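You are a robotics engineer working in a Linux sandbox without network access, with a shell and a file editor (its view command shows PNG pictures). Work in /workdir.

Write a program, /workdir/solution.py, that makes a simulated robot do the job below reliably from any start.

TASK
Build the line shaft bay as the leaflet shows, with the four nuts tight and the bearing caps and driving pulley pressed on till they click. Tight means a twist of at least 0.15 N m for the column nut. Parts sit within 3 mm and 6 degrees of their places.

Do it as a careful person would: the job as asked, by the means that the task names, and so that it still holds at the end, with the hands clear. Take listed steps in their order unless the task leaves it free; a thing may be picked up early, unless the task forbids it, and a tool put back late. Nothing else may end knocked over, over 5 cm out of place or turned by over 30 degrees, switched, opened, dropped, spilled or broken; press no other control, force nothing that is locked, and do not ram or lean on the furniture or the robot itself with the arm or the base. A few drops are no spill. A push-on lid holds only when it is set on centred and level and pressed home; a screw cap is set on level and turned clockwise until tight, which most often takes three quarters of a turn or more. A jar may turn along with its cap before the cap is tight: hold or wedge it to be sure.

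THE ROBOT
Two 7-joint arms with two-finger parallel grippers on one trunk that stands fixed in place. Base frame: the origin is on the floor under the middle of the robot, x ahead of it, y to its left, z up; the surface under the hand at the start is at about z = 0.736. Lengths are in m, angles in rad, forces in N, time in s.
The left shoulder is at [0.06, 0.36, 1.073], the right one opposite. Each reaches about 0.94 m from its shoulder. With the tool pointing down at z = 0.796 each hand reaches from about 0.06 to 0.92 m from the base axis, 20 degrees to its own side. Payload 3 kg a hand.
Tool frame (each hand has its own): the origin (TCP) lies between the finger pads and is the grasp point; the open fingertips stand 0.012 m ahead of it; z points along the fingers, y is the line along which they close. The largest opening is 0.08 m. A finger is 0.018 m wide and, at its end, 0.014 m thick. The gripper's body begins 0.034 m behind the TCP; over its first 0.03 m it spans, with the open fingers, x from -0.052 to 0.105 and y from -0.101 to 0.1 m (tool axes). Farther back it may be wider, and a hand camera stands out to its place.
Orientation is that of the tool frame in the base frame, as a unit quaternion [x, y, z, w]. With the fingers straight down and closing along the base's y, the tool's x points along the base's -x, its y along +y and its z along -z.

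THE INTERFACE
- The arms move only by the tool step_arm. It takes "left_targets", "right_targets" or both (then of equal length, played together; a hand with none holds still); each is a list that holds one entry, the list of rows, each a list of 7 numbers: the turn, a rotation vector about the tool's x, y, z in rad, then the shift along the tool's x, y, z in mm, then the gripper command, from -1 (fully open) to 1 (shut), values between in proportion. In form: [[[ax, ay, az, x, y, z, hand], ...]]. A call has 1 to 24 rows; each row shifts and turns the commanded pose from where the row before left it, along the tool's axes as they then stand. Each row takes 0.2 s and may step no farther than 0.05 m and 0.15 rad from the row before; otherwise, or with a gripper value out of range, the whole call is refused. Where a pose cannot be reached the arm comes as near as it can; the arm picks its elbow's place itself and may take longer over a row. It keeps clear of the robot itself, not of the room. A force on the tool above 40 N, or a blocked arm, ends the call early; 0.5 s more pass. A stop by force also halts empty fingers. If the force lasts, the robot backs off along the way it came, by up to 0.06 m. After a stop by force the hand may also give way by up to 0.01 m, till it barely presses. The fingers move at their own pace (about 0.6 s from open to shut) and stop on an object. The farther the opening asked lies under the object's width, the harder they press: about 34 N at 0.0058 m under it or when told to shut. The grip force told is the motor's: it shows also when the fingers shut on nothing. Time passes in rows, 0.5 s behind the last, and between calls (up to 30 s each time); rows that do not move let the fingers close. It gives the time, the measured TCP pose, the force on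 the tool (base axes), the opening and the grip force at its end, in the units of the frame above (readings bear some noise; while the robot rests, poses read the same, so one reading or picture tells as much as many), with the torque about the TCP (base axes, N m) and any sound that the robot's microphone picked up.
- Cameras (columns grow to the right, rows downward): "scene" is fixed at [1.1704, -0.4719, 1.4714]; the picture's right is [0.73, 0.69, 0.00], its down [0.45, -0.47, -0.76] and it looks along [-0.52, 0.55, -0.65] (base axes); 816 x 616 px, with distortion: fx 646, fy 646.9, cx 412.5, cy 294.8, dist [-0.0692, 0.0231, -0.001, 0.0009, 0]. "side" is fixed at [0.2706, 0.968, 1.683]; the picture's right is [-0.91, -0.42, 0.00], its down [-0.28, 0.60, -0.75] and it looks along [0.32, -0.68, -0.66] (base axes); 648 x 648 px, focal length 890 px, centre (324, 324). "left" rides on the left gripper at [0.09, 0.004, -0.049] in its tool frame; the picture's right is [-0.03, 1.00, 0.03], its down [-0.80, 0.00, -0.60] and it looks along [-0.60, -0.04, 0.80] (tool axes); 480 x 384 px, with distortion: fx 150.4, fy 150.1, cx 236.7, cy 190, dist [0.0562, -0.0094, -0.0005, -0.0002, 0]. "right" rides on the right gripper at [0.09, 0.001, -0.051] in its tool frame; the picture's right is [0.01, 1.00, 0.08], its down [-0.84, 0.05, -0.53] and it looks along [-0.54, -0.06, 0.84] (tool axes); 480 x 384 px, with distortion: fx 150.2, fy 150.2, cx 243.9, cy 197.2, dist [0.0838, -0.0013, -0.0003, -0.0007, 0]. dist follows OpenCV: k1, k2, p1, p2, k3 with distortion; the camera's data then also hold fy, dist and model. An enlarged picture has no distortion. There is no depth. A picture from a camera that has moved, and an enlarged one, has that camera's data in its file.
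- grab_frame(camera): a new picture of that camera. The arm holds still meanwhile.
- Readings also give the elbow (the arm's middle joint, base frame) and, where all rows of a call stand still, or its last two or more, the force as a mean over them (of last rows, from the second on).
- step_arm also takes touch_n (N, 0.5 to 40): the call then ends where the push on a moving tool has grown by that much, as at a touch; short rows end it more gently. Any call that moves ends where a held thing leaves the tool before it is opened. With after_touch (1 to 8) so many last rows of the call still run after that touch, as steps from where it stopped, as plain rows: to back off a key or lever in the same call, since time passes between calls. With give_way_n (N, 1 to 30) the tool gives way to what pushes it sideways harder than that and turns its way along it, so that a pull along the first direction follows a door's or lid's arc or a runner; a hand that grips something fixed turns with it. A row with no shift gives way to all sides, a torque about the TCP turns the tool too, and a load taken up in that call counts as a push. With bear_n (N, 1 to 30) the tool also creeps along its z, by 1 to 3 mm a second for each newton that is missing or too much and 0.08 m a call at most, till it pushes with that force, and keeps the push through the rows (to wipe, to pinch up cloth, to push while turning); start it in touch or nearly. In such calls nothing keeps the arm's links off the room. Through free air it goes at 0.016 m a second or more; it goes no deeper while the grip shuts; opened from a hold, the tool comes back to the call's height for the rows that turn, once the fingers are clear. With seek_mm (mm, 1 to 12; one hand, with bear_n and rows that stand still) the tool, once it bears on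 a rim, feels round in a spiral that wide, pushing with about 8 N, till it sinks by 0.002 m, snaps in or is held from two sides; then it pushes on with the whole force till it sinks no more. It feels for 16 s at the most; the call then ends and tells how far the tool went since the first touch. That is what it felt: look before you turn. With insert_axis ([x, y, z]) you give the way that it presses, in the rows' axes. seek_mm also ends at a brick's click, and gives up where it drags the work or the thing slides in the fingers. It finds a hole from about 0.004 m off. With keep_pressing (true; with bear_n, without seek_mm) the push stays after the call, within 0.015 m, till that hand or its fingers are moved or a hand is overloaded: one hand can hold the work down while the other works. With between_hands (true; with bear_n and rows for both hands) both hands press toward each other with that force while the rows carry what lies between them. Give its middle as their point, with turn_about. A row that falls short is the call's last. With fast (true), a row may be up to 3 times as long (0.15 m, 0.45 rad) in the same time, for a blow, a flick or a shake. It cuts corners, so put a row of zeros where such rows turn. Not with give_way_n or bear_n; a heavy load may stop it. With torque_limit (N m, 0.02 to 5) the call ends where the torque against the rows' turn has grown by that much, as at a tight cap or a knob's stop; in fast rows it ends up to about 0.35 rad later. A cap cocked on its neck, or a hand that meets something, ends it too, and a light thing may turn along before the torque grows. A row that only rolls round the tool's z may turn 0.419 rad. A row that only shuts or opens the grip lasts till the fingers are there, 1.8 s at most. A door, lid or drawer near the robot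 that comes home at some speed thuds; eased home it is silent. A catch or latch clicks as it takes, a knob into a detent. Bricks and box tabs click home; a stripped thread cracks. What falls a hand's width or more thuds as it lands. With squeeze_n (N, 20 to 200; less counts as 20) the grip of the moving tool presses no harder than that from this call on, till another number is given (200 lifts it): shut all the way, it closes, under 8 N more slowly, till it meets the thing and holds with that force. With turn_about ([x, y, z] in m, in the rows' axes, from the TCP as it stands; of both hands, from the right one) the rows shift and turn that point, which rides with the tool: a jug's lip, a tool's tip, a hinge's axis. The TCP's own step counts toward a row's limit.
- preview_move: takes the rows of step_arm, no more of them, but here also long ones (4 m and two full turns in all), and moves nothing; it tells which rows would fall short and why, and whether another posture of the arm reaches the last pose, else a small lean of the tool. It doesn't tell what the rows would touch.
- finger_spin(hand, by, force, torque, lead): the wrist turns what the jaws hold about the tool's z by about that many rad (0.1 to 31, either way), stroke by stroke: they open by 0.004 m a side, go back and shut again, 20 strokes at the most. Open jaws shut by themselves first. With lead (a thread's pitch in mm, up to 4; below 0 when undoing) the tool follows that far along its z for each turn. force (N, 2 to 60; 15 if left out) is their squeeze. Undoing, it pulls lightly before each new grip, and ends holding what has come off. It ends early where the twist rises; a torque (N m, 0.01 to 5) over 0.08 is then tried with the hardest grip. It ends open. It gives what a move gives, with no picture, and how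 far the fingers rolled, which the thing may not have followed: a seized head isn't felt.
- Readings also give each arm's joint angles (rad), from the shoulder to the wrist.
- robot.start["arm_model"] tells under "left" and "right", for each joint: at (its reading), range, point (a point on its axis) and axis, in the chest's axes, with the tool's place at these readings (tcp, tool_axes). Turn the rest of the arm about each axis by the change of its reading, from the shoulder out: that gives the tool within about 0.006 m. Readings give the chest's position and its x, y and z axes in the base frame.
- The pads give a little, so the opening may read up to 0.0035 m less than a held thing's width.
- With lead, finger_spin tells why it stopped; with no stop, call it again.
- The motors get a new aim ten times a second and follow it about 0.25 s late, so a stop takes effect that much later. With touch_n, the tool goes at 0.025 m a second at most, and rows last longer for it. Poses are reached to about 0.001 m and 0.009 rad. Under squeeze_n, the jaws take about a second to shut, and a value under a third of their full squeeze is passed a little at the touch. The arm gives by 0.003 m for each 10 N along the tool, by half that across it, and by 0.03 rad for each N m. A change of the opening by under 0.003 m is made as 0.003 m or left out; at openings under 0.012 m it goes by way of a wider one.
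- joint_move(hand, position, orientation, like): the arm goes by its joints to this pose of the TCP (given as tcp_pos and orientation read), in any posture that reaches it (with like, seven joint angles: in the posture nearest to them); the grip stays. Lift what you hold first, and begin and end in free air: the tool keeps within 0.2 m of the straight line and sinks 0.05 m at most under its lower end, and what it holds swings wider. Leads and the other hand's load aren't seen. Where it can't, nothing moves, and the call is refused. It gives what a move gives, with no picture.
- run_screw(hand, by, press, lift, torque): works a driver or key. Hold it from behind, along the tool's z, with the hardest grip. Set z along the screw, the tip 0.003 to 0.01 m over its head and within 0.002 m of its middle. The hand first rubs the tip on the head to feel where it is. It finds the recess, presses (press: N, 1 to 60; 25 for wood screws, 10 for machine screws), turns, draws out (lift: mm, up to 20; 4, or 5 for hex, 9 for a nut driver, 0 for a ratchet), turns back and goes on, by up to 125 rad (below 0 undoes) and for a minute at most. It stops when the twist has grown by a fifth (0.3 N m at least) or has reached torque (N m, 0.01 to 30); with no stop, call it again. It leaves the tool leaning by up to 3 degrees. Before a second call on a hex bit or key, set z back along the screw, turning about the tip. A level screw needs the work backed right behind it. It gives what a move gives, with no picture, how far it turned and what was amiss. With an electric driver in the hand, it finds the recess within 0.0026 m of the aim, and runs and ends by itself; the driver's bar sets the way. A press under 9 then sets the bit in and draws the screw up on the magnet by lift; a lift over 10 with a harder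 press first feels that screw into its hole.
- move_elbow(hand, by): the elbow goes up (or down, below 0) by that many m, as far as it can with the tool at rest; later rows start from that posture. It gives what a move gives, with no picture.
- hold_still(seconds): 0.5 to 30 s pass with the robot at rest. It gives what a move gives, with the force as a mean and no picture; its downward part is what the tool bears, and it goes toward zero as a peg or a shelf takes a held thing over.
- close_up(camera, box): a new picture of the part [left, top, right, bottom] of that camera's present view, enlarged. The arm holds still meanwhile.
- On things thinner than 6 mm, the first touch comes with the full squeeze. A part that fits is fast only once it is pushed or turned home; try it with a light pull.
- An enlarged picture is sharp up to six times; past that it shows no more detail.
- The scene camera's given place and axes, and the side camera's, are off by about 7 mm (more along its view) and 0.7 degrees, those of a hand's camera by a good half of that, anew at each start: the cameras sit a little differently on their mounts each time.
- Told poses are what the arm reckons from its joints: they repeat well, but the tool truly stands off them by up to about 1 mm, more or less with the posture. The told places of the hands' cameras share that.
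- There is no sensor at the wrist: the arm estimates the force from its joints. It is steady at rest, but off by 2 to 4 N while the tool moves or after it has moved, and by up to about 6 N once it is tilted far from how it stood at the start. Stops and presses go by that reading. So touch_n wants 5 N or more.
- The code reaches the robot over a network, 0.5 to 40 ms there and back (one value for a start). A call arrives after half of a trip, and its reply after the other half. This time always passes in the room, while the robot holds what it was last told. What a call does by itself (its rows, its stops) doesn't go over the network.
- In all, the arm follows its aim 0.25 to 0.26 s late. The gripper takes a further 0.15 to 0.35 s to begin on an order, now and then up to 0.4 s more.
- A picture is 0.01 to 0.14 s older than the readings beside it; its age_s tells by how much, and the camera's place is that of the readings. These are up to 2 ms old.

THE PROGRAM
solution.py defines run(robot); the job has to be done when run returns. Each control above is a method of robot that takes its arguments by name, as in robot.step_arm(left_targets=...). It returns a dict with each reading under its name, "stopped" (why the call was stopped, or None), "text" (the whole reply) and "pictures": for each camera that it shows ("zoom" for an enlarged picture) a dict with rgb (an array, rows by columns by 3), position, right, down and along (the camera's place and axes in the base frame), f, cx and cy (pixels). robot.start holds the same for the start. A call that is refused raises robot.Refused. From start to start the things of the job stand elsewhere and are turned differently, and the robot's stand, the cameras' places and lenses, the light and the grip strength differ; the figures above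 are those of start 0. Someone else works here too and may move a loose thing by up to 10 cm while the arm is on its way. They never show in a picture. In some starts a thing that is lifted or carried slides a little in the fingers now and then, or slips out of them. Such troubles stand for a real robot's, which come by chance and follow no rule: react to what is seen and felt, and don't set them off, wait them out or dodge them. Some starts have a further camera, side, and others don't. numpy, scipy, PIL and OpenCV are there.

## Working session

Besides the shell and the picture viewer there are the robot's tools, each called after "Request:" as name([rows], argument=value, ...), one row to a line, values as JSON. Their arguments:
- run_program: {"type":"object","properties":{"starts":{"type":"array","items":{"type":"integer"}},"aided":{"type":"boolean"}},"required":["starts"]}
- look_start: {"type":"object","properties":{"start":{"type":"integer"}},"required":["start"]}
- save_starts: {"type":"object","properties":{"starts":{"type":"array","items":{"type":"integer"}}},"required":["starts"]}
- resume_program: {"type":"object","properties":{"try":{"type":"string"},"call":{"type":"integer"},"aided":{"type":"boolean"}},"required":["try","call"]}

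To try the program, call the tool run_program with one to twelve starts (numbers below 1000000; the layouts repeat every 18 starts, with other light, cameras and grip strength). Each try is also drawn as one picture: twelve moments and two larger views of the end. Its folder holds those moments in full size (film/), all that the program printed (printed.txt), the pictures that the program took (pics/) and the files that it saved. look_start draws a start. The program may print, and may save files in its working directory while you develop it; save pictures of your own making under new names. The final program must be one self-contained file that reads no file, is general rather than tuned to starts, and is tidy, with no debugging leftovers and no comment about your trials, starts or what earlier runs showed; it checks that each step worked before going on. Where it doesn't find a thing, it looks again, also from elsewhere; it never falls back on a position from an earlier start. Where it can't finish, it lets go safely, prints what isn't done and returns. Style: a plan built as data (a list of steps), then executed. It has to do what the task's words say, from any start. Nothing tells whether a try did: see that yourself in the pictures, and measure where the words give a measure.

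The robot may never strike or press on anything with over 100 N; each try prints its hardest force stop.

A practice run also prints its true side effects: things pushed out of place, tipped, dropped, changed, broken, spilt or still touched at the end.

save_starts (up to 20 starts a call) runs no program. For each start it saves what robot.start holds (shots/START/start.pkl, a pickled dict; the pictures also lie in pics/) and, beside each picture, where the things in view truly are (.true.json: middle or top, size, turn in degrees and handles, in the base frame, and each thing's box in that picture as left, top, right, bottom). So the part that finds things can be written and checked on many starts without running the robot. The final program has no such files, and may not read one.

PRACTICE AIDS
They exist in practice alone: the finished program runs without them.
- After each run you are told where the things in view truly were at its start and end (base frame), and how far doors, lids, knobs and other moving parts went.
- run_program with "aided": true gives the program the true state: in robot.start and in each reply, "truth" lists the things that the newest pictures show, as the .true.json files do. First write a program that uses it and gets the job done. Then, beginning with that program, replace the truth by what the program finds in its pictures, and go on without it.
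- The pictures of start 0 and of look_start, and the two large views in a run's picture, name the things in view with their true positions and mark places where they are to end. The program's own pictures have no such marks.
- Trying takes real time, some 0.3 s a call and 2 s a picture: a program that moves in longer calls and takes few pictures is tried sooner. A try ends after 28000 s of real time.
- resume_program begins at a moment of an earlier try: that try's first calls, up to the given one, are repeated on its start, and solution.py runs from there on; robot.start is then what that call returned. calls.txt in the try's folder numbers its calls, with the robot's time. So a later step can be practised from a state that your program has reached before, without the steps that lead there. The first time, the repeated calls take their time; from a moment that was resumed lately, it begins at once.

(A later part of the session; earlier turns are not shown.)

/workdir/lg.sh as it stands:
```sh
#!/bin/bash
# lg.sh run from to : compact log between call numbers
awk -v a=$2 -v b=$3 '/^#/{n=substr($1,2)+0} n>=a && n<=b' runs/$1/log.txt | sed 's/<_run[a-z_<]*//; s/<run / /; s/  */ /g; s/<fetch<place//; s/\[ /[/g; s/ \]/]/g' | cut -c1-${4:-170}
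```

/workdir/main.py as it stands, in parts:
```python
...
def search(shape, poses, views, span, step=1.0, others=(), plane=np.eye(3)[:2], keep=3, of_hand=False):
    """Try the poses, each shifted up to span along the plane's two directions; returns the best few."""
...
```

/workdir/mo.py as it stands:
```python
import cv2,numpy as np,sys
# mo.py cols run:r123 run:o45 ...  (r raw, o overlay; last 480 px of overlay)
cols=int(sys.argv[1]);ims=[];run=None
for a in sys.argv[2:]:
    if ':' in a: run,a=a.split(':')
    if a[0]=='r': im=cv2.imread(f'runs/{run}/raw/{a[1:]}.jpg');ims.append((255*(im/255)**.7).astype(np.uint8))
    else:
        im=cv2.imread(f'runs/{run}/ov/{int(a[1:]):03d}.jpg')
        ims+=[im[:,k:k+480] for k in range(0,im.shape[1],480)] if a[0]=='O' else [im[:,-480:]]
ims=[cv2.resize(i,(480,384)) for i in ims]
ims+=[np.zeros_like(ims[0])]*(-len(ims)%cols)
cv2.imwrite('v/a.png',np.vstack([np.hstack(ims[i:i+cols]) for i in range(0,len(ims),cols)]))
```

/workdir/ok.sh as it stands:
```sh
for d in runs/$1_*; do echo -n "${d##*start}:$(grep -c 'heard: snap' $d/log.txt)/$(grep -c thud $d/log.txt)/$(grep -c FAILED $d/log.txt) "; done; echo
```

Request:
run_program(starts=[61,62,63,64,65,67,68,69,70,71,72,73])

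```text
start 61: the program ran to its end; ended at 1374 s after 896 calls; force stops 0; side effects: none; picture: runs/041_start61/film.png
truly, at the start (base frame, m): bay floor middle [0.733, -0.265, 0.749], turned -114.0 degrees; bay column middle [0.842, -0.059, 0.801], turned -87.0 degrees; bay column middle [0.91, 0.048, 0.801], turned -74.0 degrees; bay column middle [0.798, -0.475, 0.801], turned -92.0 degrees; bay column middle [0.868, -0.503, 0.801], turned -84.0 degrees; bay girder middle [0.785, 0.088, 0.746], turned -101.0 degrees; shaft bearing middle [0.697, -0.046, 0.749], turned -129.0 degrees; bay girder middle [0.875, 0.215, 0.746], turned -96.0 degrees; shaft bearing middle [0.762, -0.022, 0.749], turned -113.0 degrees; line shaft middle [0.629, -0.583, 0.767], turned 155.0 degrees; column nut middle [0.567, -0.143, 0.742], turned -116.0 degrees; column nut middle [0.588, -0.089, 0.742], turned -92.0 degrees; column nut middle [0.551, -0.186, 0.742], turned -119.0 degrees; column nut middle [0.578, -0.282, 0.742], turned -75.0 degrees; bearing cap middle [0.724, 0.042, 0.746], turned -81.0 degrees; bearing cap middle [0.662, 0.014, 0.746], turned -74.0 degrees
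truly, at the end (base frame, m): bay floor middle [0.733, -0.265, 0.749], turned -114.0 degrees; bay column middle [0.713, -0.174, 0.821], turned -25.0 degrees; bay column middle [0.653, -0.312, 0.821], turned -115.0 degrees; bay column middle [0.814, -0.218, 0.821], turned -24.0 degrees; bay column middle [0.754, -0.355, 0.821], turned -114.0 degrees; bay girder middle [0.764, -0.197, 0.871], turned 67.0 degrees; shaft bearing middle [0.792, -0.125, 0.749], turned -161.0 degrees; bay girder middle [0.703, -0.334, 0.871], turned 67.0 degrees; shaft bearing middle [0.764, -0.197, 0.89], turned -113.0 degrees; line shaft middle [0.629, -0.583, 0.767], turned 155.0 degrees; column nut middle [0.814, -0.218, 0.883], turned -145.0 degrees; column nut middle [0.713, -0.174, 0.883], turned -119.0 degrees; column nut middle [0.754, -0.355, 0.883], turned -160.0 degrees; column nut middle [0.653, -0.312, 0.883], turned -72.0 degrees; bearing cap middle [0.711, 0.023, 0.746], turned -69.0 degrees; bearing cap middle [0.662, 0.014, 0.746], turned -74.0 degrees
161 far left column: the column slipped out of the fingers
218 far right column: the column slipped out of the fingers
437 right girder: the girder slipped out of the fingers
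819 left bearing: the bearing slipped out of the fingers
855 right bearing: no hand can bring a bearing to its place
866 right bearing: no hand can bring a bearing to its place
871 right bearing: no hand can bring a bearing to its place
876 right bearing: no hand can bring a bearing to its place
881 right bearing: no hand can bring a bearing to its place
887 right bearing: no hand can bring a bearing to its place
893 right bearing: no hand can bring a bearing to its place
893 FAILED 13
calls 896 real 1497

start 62: the program ran to its end; ended at 1373 s after 958 calls; force stops 0; side effects: none; picture: runs/041_start62/film.png
truly, at the start (base frame, m): bay floor middle [0.774, 0.131, 0.757], turned -81.0 degrees; bay column middle [0.741, 0.316, 0.809], turned -87.0 degrees; bay column middle [0.757, 0.387, 0.809], turned -57.0 degrees; bay column middle [0.889, -0.038, 0.809], turned -114.0 degrees; bay column middle [0.883, -0.124, 0.809], turned -109.0 degrees; bay girder middle [0.547, 0.427, 0.753], turned -76.0 degrees; shaft bearing middle [0.67, 0.347, 0.757], turned -76.0 degrees; bay girder middle [0.514, 0.522, 0.753], turned -67.0 degrees; shaft bearing middle [0.559, 0.159, 0.757], turned 95.0 degrees; line shaft middle [0.809, -0.161, 0.775], turned -176.0 degrees; column nut middle [0.643, 0.125, 0.75], turned -68.0 degrees; column nut middle [0.599, 0.216, 0.75], turned -97.0 degrees; column nut middle [0.606, 0.072, 0.75], turned -76.0 degrees; column nut middle [0.586, -0.023, 0.75], turned -47.0 degrees; bearing cap middle [0.708, 0.458, 0.754], turned 66.0 degrees; bearing cap middle [0.596, 0.393, 0.754], turned -61.0 degrees
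truly, at the end (base frame, m): bay floor middle [0.774, 0.131, 0.757], turned -81.0 degrees; bay column middle [0.839, 0.065, 0.829], turned -83.0 degrees; bay column middle [0.817, 0.214, 0.829], turned 8.0 degrees; bay column middle [0.731, 0.049, 0.829], turned -83.0 degrees; bay column middle [0.708, 0.197, 0.829], turned -83.0 degrees; bay girder middle [0.763, 0.205, 0.878], turned -81.0 degrees; shaft bearing middle [0.764, 0.205, 0.898], turned -81.0 degrees; bay girder middle [0.786, 0.056, 0.878], turned -81.0 degrees; shaft bearing middle [0.786, 0.056, 0.898], turned 99.0 degrees; line shaft middle [0.776, 0.118, 0.9], turned 8.0 degrees; column nut middle [0.731, 0.049, 0.891], turned -122.0 degrees; column nut middle [0.817, 0.214, 0.891], turned -120.0 degrees; column nut middle [0.839, 0.065, 0.891], turned -97.0 degrees; column nut middle [0.708, 0.197, 0.891], turned -42.0 degrees; bearing cap middle [0.786, 0.056, 0.918], turned -82.0 degrees; bearing cap middle [0.764, 0.205, 0.918], turned -81.0 degrees
calls 958 real 1576

start 63: the program ran to its end; ended at 1450 s after 1064 calls; force stops 0; side effects: none; picture: runs/041_start63/film.png
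truly, at the start (base frame, m): bay floor middle [0.738, -0.06, 0.748], turned -80.0 degrees; bay column middle [0.819, 0.11, 0.799], turned -87.0 degrees; bay column middle [0.807, 0.188, 0.799], turned -65.0 degrees; bay column middle [0.798, -0.269, 0.799], turned -58.0 degrees; bay column middle [0.919, -0.358, 0.799], turned -84.0 degrees; bay girder middle [0.74, 0.282, 0.744], turned -102.0 degrees; shaft bearing middle [0.737, 0.154, 0.747], turned 68.0 degrees; bay girder middle [0.771, 0.384, 0.744], turned -79.0 degrees; shaft bearing middle [0.702, 0.244, 0.747], turned -101.0 degrees; line shaft middle [0.703, -0.392, 0.765], turned -171.0 degrees; column nut middle [0.594, -0.001, 0.741], turned -86.0 degrees; column nut middle [0.593, 0.049, 0.741], turned -94.0 degrees; column nut middle [0.627, -0.22, 0.741], turned -67.0 degrees; column nut middle [0.562, -0.188, 0.741], turned -66.0 degrees; bearing cap middle [0.691, 0.113, 0.744], turned 79.0 degrees; bearing cap middle [0.624, 0.084, 0.744], turned -127.0 degrees
truly, at the end (base frame, m): bay floor middle [0.738, -0.06, 0.748], turned -80.0 degrees; bay column middle [0.671, 0.004, 0.819], turned -81.0 degrees; bay column middle [0.779, 0.023, 0.819], turned -82.0 degrees; bay column middle [0.805, -0.125, 0.819], turned -81.0 degrees; bay column middle [0.697, -0.144, 0.819], turned -81.0 degrees; bay girder middle [0.726, 0.013, 0.869], turned -80.0 degrees; shaft bearing middle [0.726, 0.013, 0.888], turned 100.0 degrees; bay girder middle [0.751, -0.134, 0.869], turned 101.0 degrees; shaft bearing middle [0.751, -0.135, 0.888], turned 101.0 degrees; line shaft middle [0.741, -0.074, 0.89], turned -170.0 degrees; column nut middle [0.697, -0.144, 0.881], turned -87.0 degrees; column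 nut middle [0.779, 0.023, 0.881], turned -114.0 degrees; column nut middle [0.805, -0.125, 0.881], turned 32.0 degrees; column nut middle [0.671, 0.004, 0.881], turned -72.0 degrees; bearing cap middle [0.726, 0.013, 0.908], turned 100.0 degrees; bearing cap middle [0.751, -0.135, 0.908], turned -79.0 degrees
calls 1064 real 1597

start 64: the program ran to its end; ended at 1641 s after 1132 calls; force stops 1, the hardest at 40 N; side effects: none; picture: runs/041_start64/film.png
truly, at the start (base frame, m): bay floor middle [0.738, -0.098, 0.755], turned -89.0 degrees; bay column middle [0.839, 0.057, 0.807], turned -114.0 degrees; bay column middle [0.803, 0.108, 0.807], turned -116.0 degrees; bay column middle [0.846, -0.269, 0.807], turned -66.0 degrees; bay column middle [0.928, -0.373, 0.807], turned -53.0 degrees; bay girder middle [0.802, 0.229, 0.751], turned -86.0 degrees; shaft bearing middle [0.674, 0.07, 0.755], turned -110.0 degrees; bay girder middle [0.814, 0.361, 0.751], turned -138.0 degrees; shaft bearing middle [0.84, 0.164, 0.755], turned -52.0 degrees; line shaft middle [0.695, -0.36, 0.773], turned 165.0 degrees; column nut middle [0.581, -0.059, 0.748], turned -74.0 degrees; column nut middle [0.579, 0.041, 0.748], turned -130.0 degrees; column nut middle [0.554, -0.155, 0.748], turned -134.0 degrees; column nut middle [0.565, -0.259, 0.748], turned -74.0 degrees; bearing cap middle [0.756, 0.141, 0.752], turned -96.0 degrees; bearing cap middle [0.648, 0.117, 0.752], turned -87.0 degrees
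truly, at the end (base frame, m): bay floor middle [0.738, -0.098, 0.755], turned -89.0 degrees; bay column middle [0.682, -0.024, 0.827], turned -90.0 degrees; bay column middle [0.794, -0.172, 0.827], turned 90.0 degrees; bay column middle [0.791, -0.022, 0.827], turned -90.0 degrees; bay column middle [0.684, -0.174, 0.827], turned -90.0 degrees; bay girder middle [0.737, -0.024, 0.876], turned -89.0 degrees; shaft bearing middle [0.737, -0.024, 0.896], turned -89.0 degrees; bay girder middle [0.74, -0.174, 0.876], turned 91.0 degrees; shaft bearing middle [0.74, -0.174, 0.896], turned -89.0 degrees; line shaft middle [0.738, -0.112, 0.898], turned -179.0 degrees; column nut middle [0.791, -0.022, 0.889], turned -91.0 degrees; column nut middle [0.682, -0.024, 0.889], turned -145.0 degrees; column nut middle [0.794, -0.172, 0.889], turned -168.0 degrees; column nut middle [0.684, -0.174, 0.889], turned -95.0 degrees; bearing cap middle [0.74, -0.174, 0.916], turned 91.0 degrees; bearing cap middle [0.737, -0.024, 0.916], turned -90.0 degrees
213 far right column: the column slipped out of the fingers
calls 1132 real 1849

start 65: the program ran to its end; ended at 1612 s after 1096 calls; force stops 0; side effects: none; picture: runs/041_start65/film.png
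truly, at the start (base frame, m): bay floor middle [0.745, -0.092, 0.758], turned -73.0 degrees; bay column middle [0.824, 0.066, 0.81], turned -79.0 degrees; bay column middle [0.833, 0.13, 0.81], turned -97.0 degrees; bay column middle [0.869, -0.349, 0.81], turned -96.0 degrees; bay column middle [0.836, -0.42, 0.81], turned -57.0 degrees; bay girder middle [0.823, 0.187, 0.754], turned -93.0 degrees; shaft bearing middle [0.677, 0.052, 0.757], turned -66.0 degrees; bay girder middle [0.817, 0.3, 0.754], turned -109.0 degrees; shaft bearing middle [0.693, 0.136, 0.757], turned -105.0 degrees; line shaft middle [0.715, -0.445, 0.775], turned 154.0 degrees; column nut middle [0.549, -0.089, 0.751], turned -73.0 degrees; column nut middle [0.574, 0.026, 0.751], turned -64.0 degrees; column nut middle [0.564, -0.201, 0.751], turned -85.0 degrees; column nut middle [0.539, -0.254, 0.751], turned -83.0 degrees; bearing cap middle [0.756, 0.133, 0.755], turned -123.0 degrees; bearing cap middle [0.636, 0.15, 0.755], turned -55.0 degrees
truly, at the end (base frame, m): bay floor middle [0.745, -0.092, 0.758], turned -73.0 degrees; bay column middle [0.714, -0.18, 0.83], turned -74.0 degrees; bay column middle [0.671, -0.036, 0.83], turned -164.0 degrees; bay column middle [0.819, -0.148, 0.83], turned -74.0 degrees; bay column middle [0.776, -0.004, 0.83], turned -74.0 degrees; bay girder middle [0.768, -0.164, 0.879], turned 107.0 degrees; shaft bearing middle [0.768, -0.164, 0.898], turned 107.0 degrees; bay girder middle [0.724, -0.021, 0.879], turned -73.0 degrees; shaft bearing middle [0.724, -0.021, 0.898], turned -73.0 degrees; line shaft middle [0.749, -0.104, 0.9], turned -163.0 degrees; column nut middle [0.671, -0.036, 0.892], turned -93.0 degrees; column nut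 middle [0.776, -0.004, 0.892], turned -83.0 degrees; column nut middle [0.819, -0.148, 0.892], turned -105.0 degrees; column nut middle [0.714, -0.18, 0.892], turned -134.0 degrees; bearing cap middle [0.768, -0.164, 0.918], turned 107.0 degrees; bearing cap middle [0.724, -0.021, 0.918], turned 107.0 degrees
322 right girder: the girder is not where it was
calls 1096 real 1746

start 67: the program ran to its end; ended at 1415 s after 1048 calls; force stops 0; side effects: none; picture: runs/041_start67/film.png
truly, at the start (base frame, m): bay floor middle [0.75, -0.132, 0.754], turned -79.0 degrees; bay column middle [0.784, 0.083, 0.805], turned -104.0 degrees; bay column middle [0.917, 0.078, 0.805], turned -88.0 degrees; bay column middle [0.895, -0.272, 0.805], turned -71.0 degrees; bay column middle [0.851, -0.385, 0.805], turned -95.0 degrees; bay girder middle [0.709, 0.2, 0.75], turned -101.0 degrees; shaft bearing middle [0.691, 0.09, 0.753], turned -80.0 degrees; bay girder middle [0.664, 0.286, 0.75], turned -84.0 degrees; shaft bearing middle [0.859, 0.199, 0.753], turned -73.0 degrees; line shaft middle [0.672, -0.419, 0.771], turned -170.0 degrees; column nut middle [0.547, -0.09, 0.747], turned -132.0 degrees; column nut middle [0.634, 0.04, 0.747], turned -121.0 degrees; column nut middle [0.588, -0.127, 0.747], turned -116.0 degrees; column nut middle [0.614, -0.217, 0.747], turned -128.0 degrees; bearing cap middle [0.562, -0.014, 0.75], turned -99.0 degrees; bearing cap middle [0.571, 0.103, 0.75], turned -91.0 degrees
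truly, at the end (base frame, m): bay floor middle [0.75, -0.132, 0.754], turned -79.0 degrees; bay column middle [0.682, -0.068, 0.825], turned -171.0 degrees; bay column middle [0.71, -0.216, 0.825], turned -81.0 degrees; bay column middle [0.818, -0.196, 0.825], turned -81.0 degrees; bay column middle [0.79, -0.048, 0.825], turned -79.0 degrees; bay girder middle [0.736, -0.059, 0.875], turned -79.0 degrees; shaft bearing middle [0.737, -0.059, 0.894], turned -79.0 degrees; bay girder middle [0.765, -0.206, 0.875], turned 101.0 degrees; shaft bearing middle [0.765, -0.207, 0.894], turned -79.0 degrees; line shaft middle [0.753, -0.145, 0.896], turned -169.0 degrees; column nut middle [0.71, -0.216, 0.887], turned -168.0 degrees; column nut middle [0.682, -0.068, 0.887], turned -142.0 degrees; column nut middle [0.79, -0.048, 0.887], turned -134.0 degrees; column nut middle [0.818, -0.196, 0.887], turned -133.0 degrees; bearing cap middle [0.765, -0.207, 0.914], turned -79.0 degrees; bearing cap middle [0.737, -0.059, 0.914], turned -79.0 degrees
calls 1048 real 1600

start 68: the program ran to its end; ended at 1766 s after 1209 calls; force stops 0; side effects: none; picture: runs/041_start68/film.png
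truly, at the start (base frame, m): bay floor middle [0.759, -0.131, 0.756], turned -94.0 degrees; bay column middle [0.888, 0.051, 0.808], turned -119.0 degrees; bay column middle [0.932, 0.147, 0.808], turned -147.0 degrees; bay column middle [0.842, -0.383, 0.808], turned -73.0 degrees; bay column middle [0.866, -0.465, 0.808], turned -59.0 degrees; bay girder middle [0.731, 0.226, 0.752], turned -99.0 degrees; shaft bearing middle [0.632, 0.055, 0.755], turned 89.0 degrees; bay girder middle [0.815, 0.31, 0.752], turned -75.0 degrees; shaft bearing middle [0.62, 0.108, 0.755], turned -100.0 degrees; line shaft middle [0.692, -0.404, 0.774], turned 146.0 degrees; column nut middle [0.596, -0.03, 0.749], turned -113.0 degrees; column nut middle [0.597, -0.098, 0.749], turned -96.0 degrees; column nut middle [0.602, -0.175, 0.749], turned -61.0 degrees; column nut middle [0.56, -0.181, 0.749], turned -88.0 degrees; bearing cap middle [0.832, 0.137, 0.753], turned 112.0 degrees; bearing cap middle [0.787, 0.102, 0.753], turned -81.0 degrees
truly, at the end (base frame, m): bay floor middle [0.759, -0.131, 0.756], turned -94.0 degrees; bay column middle [0.71, -0.053, 0.828], turned 174.0 degrees; bay column middle [0.699, -0.202, 0.828], turned 174.0 degrees; bay column middle [0.82, -0.061, 0.828], turned -96.0 degrees; bay column middle [0.808, -0.21, 0.828], turned -95.0 degrees; bay girder middle [0.765, -0.057, 0.877], turned -93.0 degrees; shaft bearing middle [0.766, -0.057, 0.896], turned 87.0 degrees; bay girder middle [0.754, -0.207, 0.877], turned 86.0 degrees; shaft bearing middle [0.754, -0.208, 0.896], turned -94.0 degrees; line shaft middle [0.758, -0.145, 0.899], turned 176.0 degrees; column nut middle [0.71, -0.053, 0.89], turned -120.0 degrees; column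 nut middle [0.82, -0.061, 0.89], turned -130.0 degrees; column nut middle [0.699, -0.202, 0.89], turned -83.0 degrees; column nut middle [0.808, -0.21, 0.89], turned -125.0 degrees; bearing cap middle [0.754, -0.208, 0.916], turned -95.0 degrees; bearing cap middle [0.766, -0.057, 0.916], turned -93.0 degrees
743 near right nut: the nut is not where it was
calls 1209 real 1894

start 69: the program ran to its end; ended at 1436 s after 1071 calls; force stops 0; side effects: none; picture: runs/041_start69/film.png
truly, at the start (base frame, m): bay floor middle [0.717, -0.124, 0.758], turned -109.0 degrees; bay column middle [0.812, 0.088, 0.81], turned -62.0 degrees; bay column middle [0.907, 0.127, 0.81], turned -136.0 degrees; bay column middle [0.819, -0.327, 0.81], turned -88.0 degrees; bay column middle [0.84, -0.404, 0.81], turned -113.0 degrees; bay girder middle [0.776, 0.18, 0.754], turned -82.0 degrees; shaft bearing middle [0.824, 0.008, 0.757], turned -109.0 degrees; bay girder middle [0.67, 0.295, 0.754], turned -145.0 degrees; shaft bearing middle [0.764, 0.058, 0.757], turned -81.0 degrees; line shaft middle [0.669, -0.456, 0.776], turned 151.0 degrees; column nut middle [0.557, -0.091, 0.751], turned -82.0 degrees; column nut middle [0.686, 0.075, 0.751], turned -117.0 degrees; column nut middle [0.582, -0.057, 0.751], turned -73.0 degrees; column nut middle [0.612, -0.282, 0.751], turned -118.0 degrees; bearing cap middle [0.612, -0.001, 0.755], turned -103.0 degrees; bearing cap middle [0.637, 0.044, 0.755], turned -76.0 degrees
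truly, at the end (base frame, m): bay floor middle [0.717, -0.124, 0.758], turned -109.0 degrees; bay column middle [0.745, -0.213, 0.83], turned -110.0 degrees; bay column middle [0.641, -0.178, 0.83], turned 160.0 degrees; bay column middle [0.793, -0.071, 0.83], turned -20.0 degrees; bay column middle [0.689, -0.036, 0.83], turned -20.0 degrees; bay girder middle [0.742, -0.053, 0.879], turned -108.0 degrees; shaft bearing middle [0.742, -0.053, 0.898], turned -108.0 degrees; bay girder middle [0.694, -0.196, 0.879], turned 72.0 degrees; shaft bearing middle [0.693, -0.196, 0.898], turned 71.0 degrees; line shaft middle [0.714, -0.136, 0.901], turned 161.0 degrees; column nut middle [0.641, -0.178, 0.892], turned -132.0 degrees; column nut middle [0.689, -0.036, 0.892], turned -137.0 degrees; column nut middle [0.793, -0.071, 0.892], turned -108.0 degrees; column nut middle [0.745, -0.213, 0.892], turned 177.0 degrees; bearing cap middle [0.693, -0.196, 0.918], turned -110.0 degrees; bearing cap middle [0.742, -0.053, 0.918], turned -108.0 degrees
calls 1071 real 1633

start 70: the program ran to its end; ended at 1720 s after 1198 calls; force stops 0; side effects: none; picture: runs/041_start70/film.png
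truly, at the start (base frame, m): bay floor middle [0.719, -0.096, 0.764], turned -93.0 degrees; bay column middle [0.861, 0.118, 0.816], turned -135.0 degrees; bay column middle [0.857, 0.185, 0.816], turned -134.0 degrees; bay column middle [0.759, -0.298, 0.816], turned -106.0 degrees; bay column middle [0.891, -0.348, 0.816], turned -110.0 degrees; bay girder middle [0.767, 0.234, 0.76], turned -86.0 degrees; shaft bearing middle [0.695, 0.097, 0.763], turned -72.0 degrees; bay girder middle [0.768, 0.341, 0.76], turned -116.0 degrees; shaft bearing middle [0.573, 0.078, 0.763], turned 75.0 degrees; line shaft middle [0.699, -0.441, 0.781], turned 141.0 degrees; column nut middle [0.562, -0.069, 0.757], turned -131.0 degrees; column nut middle [0.564, 0.018, 0.757], turned -59.0 degrees; column nut middle [0.646, -0.253, 0.757], turned -109.0 degrees; column nut middle [0.586, -0.253, 0.757], turned -110.0 degrees; bearing cap middle [0.632, 0.088, 0.761], turned -82.0 degrees; bearing cap middle [0.679, 0.185, 0.761], turned 113.0 degrees
truly, at the end (base frame, m): bay floor middle [0.719, -0.096, 0.764], turned -93.0 degrees; bay column middle [0.668, -0.019, 0.836], turned 176.0 degrees; bay column middle [0.77, -0.174, 0.836], turned 86.0 degrees; bay column middle [0.777, -0.024, 0.836], turned -3.0 degrees; bay column middle [0.661, -0.169, 0.836], turned 86.0 degrees; bay girder middle [0.723, -0.022, 0.885], turned -92.0 degrees; shaft bearing middle [0.723, -0.022, 0.904], turned -92.0 degrees; bay girder middle [0.717, -0.172, 0.885], turned 88.0 degrees; shaft bearing middle [0.717, -0.172, 0.904], turned 88.0 degrees; line shaft middle [0.719, -0.109, 0.906], turned 178.0 degrees; column nut middle [0.777, -0.024, 0.898], turned -150.0 degrees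; column nut middle [0.668, -0.019, 0.898], turned -79.0 degrees; column nut middle [0.661, -0.169, 0.898], turned -173.0 degrees; column nut middle [0.77, -0.174, 0.898], turned -146.0 degrees; bearing cap middle [0.723, -0.022, 0.924], turned -92.0 degrees; bearing cap middle [0.717, -0.172, 0.924], turned -93.0 degrees
180 far right column: the column slipped out of the fingers
206 far right column: the column slipped out of the fingers
calls 1198 real 1902

start 71: the program ran to its end; ended at 1560 s after 1170 calls; force stops 0; side effects: none; picture: runs/041_start71/film.png
truly, at the start (base frame, m): bay floor middle [0.717, -0.168, 0.752], turned -90.0 degrees; bay column middle [0.808, 0.046, 0.804], turned -91.0 degrees; bay column middle [0.899, -0.025, 0.804], turned -82.0 degrees; bay column middle [0.826, -0.387, 0.804], turned -102.0 degrees; bay column middle [0.887, -0.434, 0.804], turned -69.0 degrees; bay girder middle [0.736, 0.17, 0.748], turned -88.0 degrees; shaft bearing middle [0.747, 0.105, 0.752], turned -126.0 degrees; bay girder middle [0.763, 0.224, 0.748], turned -95.0 degrees; shaft bearing middle [0.565, 0.068, 0.752], turned -71.0 degrees; line shaft middle [0.697, -0.425, 0.77], turned -178.0 degrees; column nut middle [0.584, -0.15, 0.745], turned -63.0 degrees; column nut middle [0.555, -0.027, 0.745], turned -67.0 degrees; column nut middle [0.559, -0.213, 0.745], turned -122.0 degrees; column nut middle [0.527, -0.246, 0.745], turned -74.0 degrees; bearing cap middle [0.696, 0.043, 0.749], turned -72.0 degrees; bearing cap middle [0.625, 0.074, 0.749], turned -123.0 degrees
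truly, at the end (base frame, m): bay floor middle [0.717, -0.168, 0.752], turned -90.0 degrees; bay column middle [0.663, -0.093, 0.824], turned 179.0 degrees; bay column middle [0.662, -0.243, 0.824], turned -2.0 degrees; bay column middle [0.772, -0.093, 0.824], turned -91.0 degrees; bay column middle [0.772, -0.243, 0.824], turned -92.0 degrees; bay girder middle [0.718, -0.094, 0.873], turned -90.0 degrees; shaft bearing middle [0.717, -0.243, 0.893], turned -90.0 degrees; bay girder middle [0.717, -0.243, 0.873], turned -90.0 degrees; shaft bearing middle [0.718, -0.094, 0.893], turned -90.0 degrees; line shaft middle [0.717, -0.181, 0.895], turned -1.0 degrees; column nut middle [0.662, -0.243, 0.886], turned -64.0 degrees; column nut middle [0.772, -0.093, 0.886], turned -71.0 degrees; column nut middle [0.663, -0.093, 0.886], turned -123.0 degrees; column nut middle [0.772, -0.243, 0.886], turned -91.0 degrees; bearing cap middle [0.717, -0.243, 0.913], turned -91.0 degrees; bearing cap middle [0.718, -0.094, 0.913], turned -90.0 degrees
985 driving pulley: the pulley does not go onto the shaft
calls 1170 real 1826

start 72: the program ran to its end; ended at 663 s after 465 calls; force stops 0; side effects: none; picture: runs/041_start72/film.png
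truly, at the start (base frame, m): bay floor middle [0.762, 0.062, 0.751], turned -100.0 degrees; bay column middle [0.836, 0.271, 0.803], turned -100.0 degrees; bay column middle [0.782, 0.262, 0.803], turned -70.0 degrees; bay column middle [0.881, -0.091, 0.803], turned -92.0 degrees; bay column middle [0.948, -0.145, 0.803], turned -110.0 degrees; bay girder middle [0.559, 0.366, 0.747], turned -62.0 degrees; shaft bearing middle [0.718, 0.281, 0.75], turned -74.0 degrees; bay girder middle [0.73, 0.429, 0.747], turned -83.0 degrees; shaft bearing middle [0.789, 0.357, 0.75], turned -91.0 degrees; line shaft middle [0.778, -0.219, 0.769], turned 177.0 degrees; column nut middle [0.624, 0.053, 0.744], turned -99.0 degrees; column nut middle [0.56, 0.06, 0.744], turned -108.0 degrees; column nut middle [0.619, -0.016, 0.744], turned -107.0 degrees; column nut middle [0.692, -0.099, 0.744], turned -88.0 degrees; bearing cap middle [0.623, 0.279, 0.748], turned -67.0 degrees; bearing cap middle [0.564, 0.32, 0.748], turned -56.0 degrees
truly, at the end (base frame, m): bay floor middle [0.762, 0.062, 0.751], turned -100.0 degrees; bay column middle [0.803, -0.022, 0.823], turned -100.0 degrees; bay column middle [0.83, 0.126, 0.823], turned -10.0 degrees; bay column middle [0.722, 0.145, 0.823], turned -10.0 degrees; bay column middle [0.98, -0.053, 0.749], turned 68.0 degrees; bay girder middle [0.559, 0.366, 0.747], turned -62.0 degrees; shaft bearing middle [0.718, 0.281, 0.75], turned -74.0 degrees; bay girder middle [0.73, 0.429, 0.747], turned -83.0 degrees; shaft bearing middle [0.789, 0.357, 0.75], turned -91.0 degrees; line shaft middle [0.778, -0.219, 0.769], turned 177.0 degrees; column nut middle [0.624, 0.053, 0.744], turned -99.0 degrees; column nut middle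 [0.56, 0.06, 0.744], turned -108.0 degrees; column nut middle [0.619, -0.016, 0.744], turned -107.0 degrees; column nut middle [0.56, 0.0, 0.744], turned -148.0 degrees; bearing cap middle [0.623, 0.279, 0.748], turned -67.0 degrees; bearing cap middle [0.564, 0.32, 0.748], turned -56.0 degrees
269 near right column: the column slipped out of the fingers
308 near right column: no hand can bring a column to its place
339 near right column: no hand can bring a column to its place
370 near right column: no hand can bring a column to its place
401 near right column: no hand can bring a column to its place
433 near right column: no hand can bring a column to its place
462 near right column: no hand can bring a column to its place
462 FAILED 5
calls 465 real 553

start 73: the program ran to its end; ended at 1562 s after 1097 calls; force stops 0; side effects: none; picture: runs/041_start73/film.png
truly, at the start (base frame, m): bay floor middle [0.807, -0.135, 0.753], turned -106.0 degrees; bay column middle [0.818, 0.034, 0.805], turned -53.0 degrees; bay column middle [0.893, 0.085, 0.805], turned -89.0 degrees; bay column middle [0.788, -0.302, 0.805], turned -71.0 degrees; bay column middle [0.892, -0.383, 0.805], turned -109.0 degrees; bay girder middle [0.77, 0.234, 0.749], turned -99.0 degrees; shaft bearing middle [0.571, 0.089, 0.753], turned 80.0 degrees; bay girder middle [0.778, 0.319, 0.749], turned -111.0 degrees; shaft bearing middle [0.719, 0.115, 0.753], turned 52.0 degrees; line shaft middle [0.711, -0.425, 0.771], turned 172.0 degrees; column nut middle [0.633, -0.122, 0.746], turned -104.0 degrees; column nut middle [0.673, -0.032, 0.746], turned -66.0 degrees; column nut middle [0.561, -0.047, 0.746], turned -101.0 degrees; column nut middle [0.612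, -0.238, 0.746], turned -118.0 degrees; bearing cap middle [0.661, 0.099, 0.75], turned -80.0 degrees; bearing cap middle [0.806, 0.148, 0.75], turned -94.0 degrees
truly, at the end (base frame, m): bay floor middle [0.807, -0.135, 0.753], turned -106.0 degrees; bay column middle [0.881, -0.078, 0.825], turned -107.0 degrees; bay column middle [0.733, -0.191, 0.825], turned -108.0 degrees; bay column middle [0.838, -0.222, 0.825], turned -18.0 degrees; bay column middle [0.775, -0.047, 0.825], turned -18.0 degrees; bay girder middle [0.828, -0.063, 0.874], turned 75.0 degrees; shaft bearing middle [0.786, -0.207, 0.894], turned 73.0 degrees; bay girder middle [0.786, -0.207, 0.874], turned 74.0 degrees; shaft bearing middle [0.829, -0.063, 0.894], turned 75.0 degrees; line shaft middle [0.804, -0.147, 0.896], turned 163.0 degrees; column nut middle [0.881, -0.078, 0.887], turned -5.0 degrees; column nut middle [0.838, -0.222, 0.887], turned -106.0 degrees; column nut middle [0.775, -0.047, 0.887], turned -123.0 degrees; column nut middle [0.733, -0.191, 0.887], turned -127.0 degrees; bearing cap middle [0.829, -0.063, 0.914], turned -105.0 degrees; bearing cap middle [0.786, -0.207, 0.914], turned 73.0 degrees
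calls 1097 real 1829
```

```bash
cd /workdir; sh ok.sh 041; cat > slips.py <<'E'
import glob,re,sys,collections
import numpy as np
N=collections.Counter();S=collections.Counter();D=collections.Counter()
for d in sorted(sum((glob.glob(f'runs/{r}_*') for r in sys.argv[1:]),[])):
    out=[];k=None;t0=None
    for l in open(d+'/log.txt'):
        if 'TAKE' in l: w=l.split();k=w[1][:3]+w[4];N[k]+=1;t0=None
        if l[0]=='#':
            t=int(l.split()[1][1:]);p=np.array(re.search(r' p\[(.*?)\]',l).group(1).split(),float)
            if 'grasp<' in l and t0 is None: t0,p0=t,p
        if 'slipped' in l and l[0]=='!': S[k]+=1;out.append(f'{k}:{t-t0}s/{np.linalg.norm((p-p0)[:2]):.0f}/{(p-p0)[2]:.0f}')
    if out: print(d[5:],*out,end=' | ')
print();print({k:f'{S[k]}/{N[k]}' for k in N})
E
python3 slips.py 032 034 035 041; grep -E "ID|TAKE" runs/041_start61/log.txt | tail -10 | cut -c1-150 | head -5;  ./lg.sh 041_start72 262 271 120; grep -E "ID|^#.*look<scan" runs/041_start72/log.txt | tail -8 | cut -c1-120
```

```text
61:0/1/1 62:3/0/0 63:3/0/0 64:3/0/0 65:3/0/0 67:3/0/0 68:3/0/0 69:3/0/0 70:3/0/0 71:3/0/0 72:0/0/1 73:3/0/0 
032_start10 girw24:6s/337/42 | 032_start17 nutw24:4s/1/172 nutw24:3s/1/153 | 032_start18 nutw24:2s/1/25 colw6:4s/1/81 | 032_start34 capw33:6s/310/221 | 034_start37 nutw24:4s/1/145 pulw52:4s/0/174 | 034_start38 girw24:3s/2/118 nutw24:4s/0/205 | 034_start48 girw24:3s/0/138 | 035_start44 colw6:2s/0/25 capw33:3s/1/176 | 035_start45 girw24:1s/1/25 | 035_start46 nutw24:4s/1/204 capw33:3s/1/166 | 035_start52 colw24:1s/0/24 pulw52:23s/71/80 | 035_start58 girw24:5s/143/116 beaw32:4s/0/98 | 035_start66 nutw24:5s/161/26 girw24:5s/1/207 nutw24:4s/1/204 capw33:1s/1/25 | 041_start61 colw24:4s/0/81 colw24:4s/1/82 girw24:7s/246/42 beaw32:5s/137/199 | 041_start64 colw24:1s/0/25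 | 041_start70 colw24:5s/120/81 colw24:5s/147/42 | 041_start72 colw6:4s/0/81 | 
{'colw24': '6/155', 'colw6': '3/37', 'girw24': '7/128', 'nutw24': '8/188', 'beaw32': '2/93', 'shaw10': '0/38', 'capw33': '4/84', 'pulw52': '2/73', 'colw16': '0/2', 'capw24': '0/1', 'capw16': '0/13', 'beaw16': '0/6', 'colw12.130691734313984': '0/1', 'colw28': '0/1'}
   ID [ 788. -117.] nut0:0.39 nut1:0.42 nut2:0.33 bea0:0.69 bea1:0.30 bea2:0.35 cap0:0.42 cap1:0.34 cap2:0.46 ADDED
   ID [701.  22.] nut0:0.31 nut1:0.55 nut2:0.28 bea0:0.46 bea1:0.30 bea2:0.36 cap0:0.83 cap1:0.35 cap2:0.40 
   ID [ 788. -117.] nut0:0.37 nut1:0.37 nut2:0.26 bea0:0.69 bea1:0.27 bea2:0.35 cap0:0.41 cap1:0.31 cap2:0.42 ADDED
   ID [701.  20.] nut0:0.27 nut1:0.53 nut2:0.31 bea0:0.43 bea1:0.30 bea2:0.45 cap0:0.85 cap1:0.37 cap2:0.39 
   ID [ 788. -117.] nut0:0.36 nut1:0.42 nut2:0.33 bea0:0.71 bea1:0.30 bea2:0.35 cap0:0.41 cap1:0.31 cap2:0.44 ADDED
#263 t309 step r arrive<reach<take p[943.7 -144.1 859.4] F[0. -0.6 0.7] M0.03 g27.6/0 
#264 t310 step r grasp<take<fetch p[943.9 -144. 858.2] F[-0.1 -0.6 0.8] M0.04 g5.0/36 
#265 t311 step r grasp<take<fetch p[943.7 -144.1 883.1] F[-0.2 -0.8 -2.2] M0.02 g5.0/36 
#266 t312 hold r sight_held<grasp<take p[943.7 -144.3 883.] F[-0.2 -0.8 -2.3] M0.03 g5.0/36 
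 fit101 @268 sight_held<grasp<take COLUMN met 0.74 len 553 x [-0.28 -0.59 -0.07 0.02 -0.41 0.03]
#269 t314 step r go<travel<line_up p[943.7 -144.1 939.4] F[-1.1 -1.4 -1.8] M0.08 g0.0/29 J[0.6 1.2 -0.6 0.9 0.3 0.3 0.4]
!! near right column: the column slipped out of the fingers
#270 t316 step r let_go<recover p[944. -144. 979.5] F[-2.8 1.9 -2.9] M-0.20 g8.0/0 
#271 t316 step r go<travel<stands p[943.5 -144.7 1036.1] F[-0.1 1. -1.] M-0.07 g8.0/0 J[0.6 1.1 -0.6 0.9 0.3 0.4 0.4]
#431 t595 hold r look<scan<find_parts  p[695.6 -12.6 976.5] F[-0.7  0.1 -0.7] M0.05 g80.0/0 
   ID [ 960. -102.] col0:0.37 col1:0.66 col1:0.39 col1:0.65 col1:0.65 col1:0.58 ADDED
#438 t614 hold l look<scan<find_parts  p[ 685.2   19.3 1036.1] F[-0.2  1.1 -1.9] M0.11 g79.9/0 
#444 t625 hold r look<scan<find_parts  p[ 684.6  -19.2 1035.4] F[-0.3 -2.  -0.3] M0.06 g80.0/0 
#447 t628 hold r look<scan<find_parts  p[ 740.2 -280.1 1037. ] F[-1.7  0.3 -2.3] M0.08 g80.0/0 
#453 t638 hold l look<scan<find_parts  p[697.   13.1 976.4] F[-1.8 -1.7 -1.3] M0.04 g79.9/0 
#460 t649 hold r look<scan<find_parts  p[697.5 -12.9 975.3] F[-1.8 -2.3 -0.4] M-0.11 g80.0/0 
   ID [ 960. -102.] col0:0.33 col1:0.66 col1:0.48 col1:0.68 col1:0.67 col1:0.50 ADDED
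```

```bash
cd /workdir && grep -E "^#.*look<scan" runs/041_start61/log.txt | tail -3 | cut -c1-60; grep TAKE runs/041_start61/log.txt | tail -4 | cut -c1-170;  python3 mo.py 4 041_start72:r461 r462 041_start61:r891 r892 && python3 -c "
import cv2,numpy as np
a=cv2.imread('v/a.png');f=[cv2.imread(f'runs/041_start{s}/film.png')[600:,:] for s in (72,61)]
f=[cv2.resize(i,(960,300)) for i in f];cv2.imwrite('v/a.png',np.vstack([a,np.hstack(f)]))"
```

```text
#878 t1315 hold l look<scan<find_parts  p[ 686.2   18.7 1034
#883 t1332 hold l look<scan<find_parts  p[ 685.6   18.7 1034
#889 t1351 hold l look<scan<find_parts  p[ 685.6   18.7 1034
  TAKE nut 0 right w24 cost4 [588. -89. 749.] yaw45 tilt0 roll-18 bend[26.  0.] slack200 -> [ 713. -174.  896.] yaw36 tilt0 roll-20 bend[50.  0.] slack127
  TAKE nut 0 right w24 cost14 [ 577. -282.  750.] yaw0 tilt10 roll9 bend[3. 2.] slack297 -> [ 653. -311.  897.] yaw21 tilt10 roll-18 bend[27.  3.] slack246
  TAKE bearing 0 right w32 cost5 [697. -46. 757.] yaw51 tilt0 roll-25 bend[42.  0.] slack87 -> [ 764. -196.  898.] yaw66 tilt0 roll-53 bend[56.  0.] slack84
  TAKE bearing 0 right w32 cost16 [763. -22. 758.] yaw67 tilt10 roll-43 bend[42.  7.] slack42 -> [ 764. -196.  899.] yaw66 tilt10 roll-55 bend[45.  8.] slack105
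```

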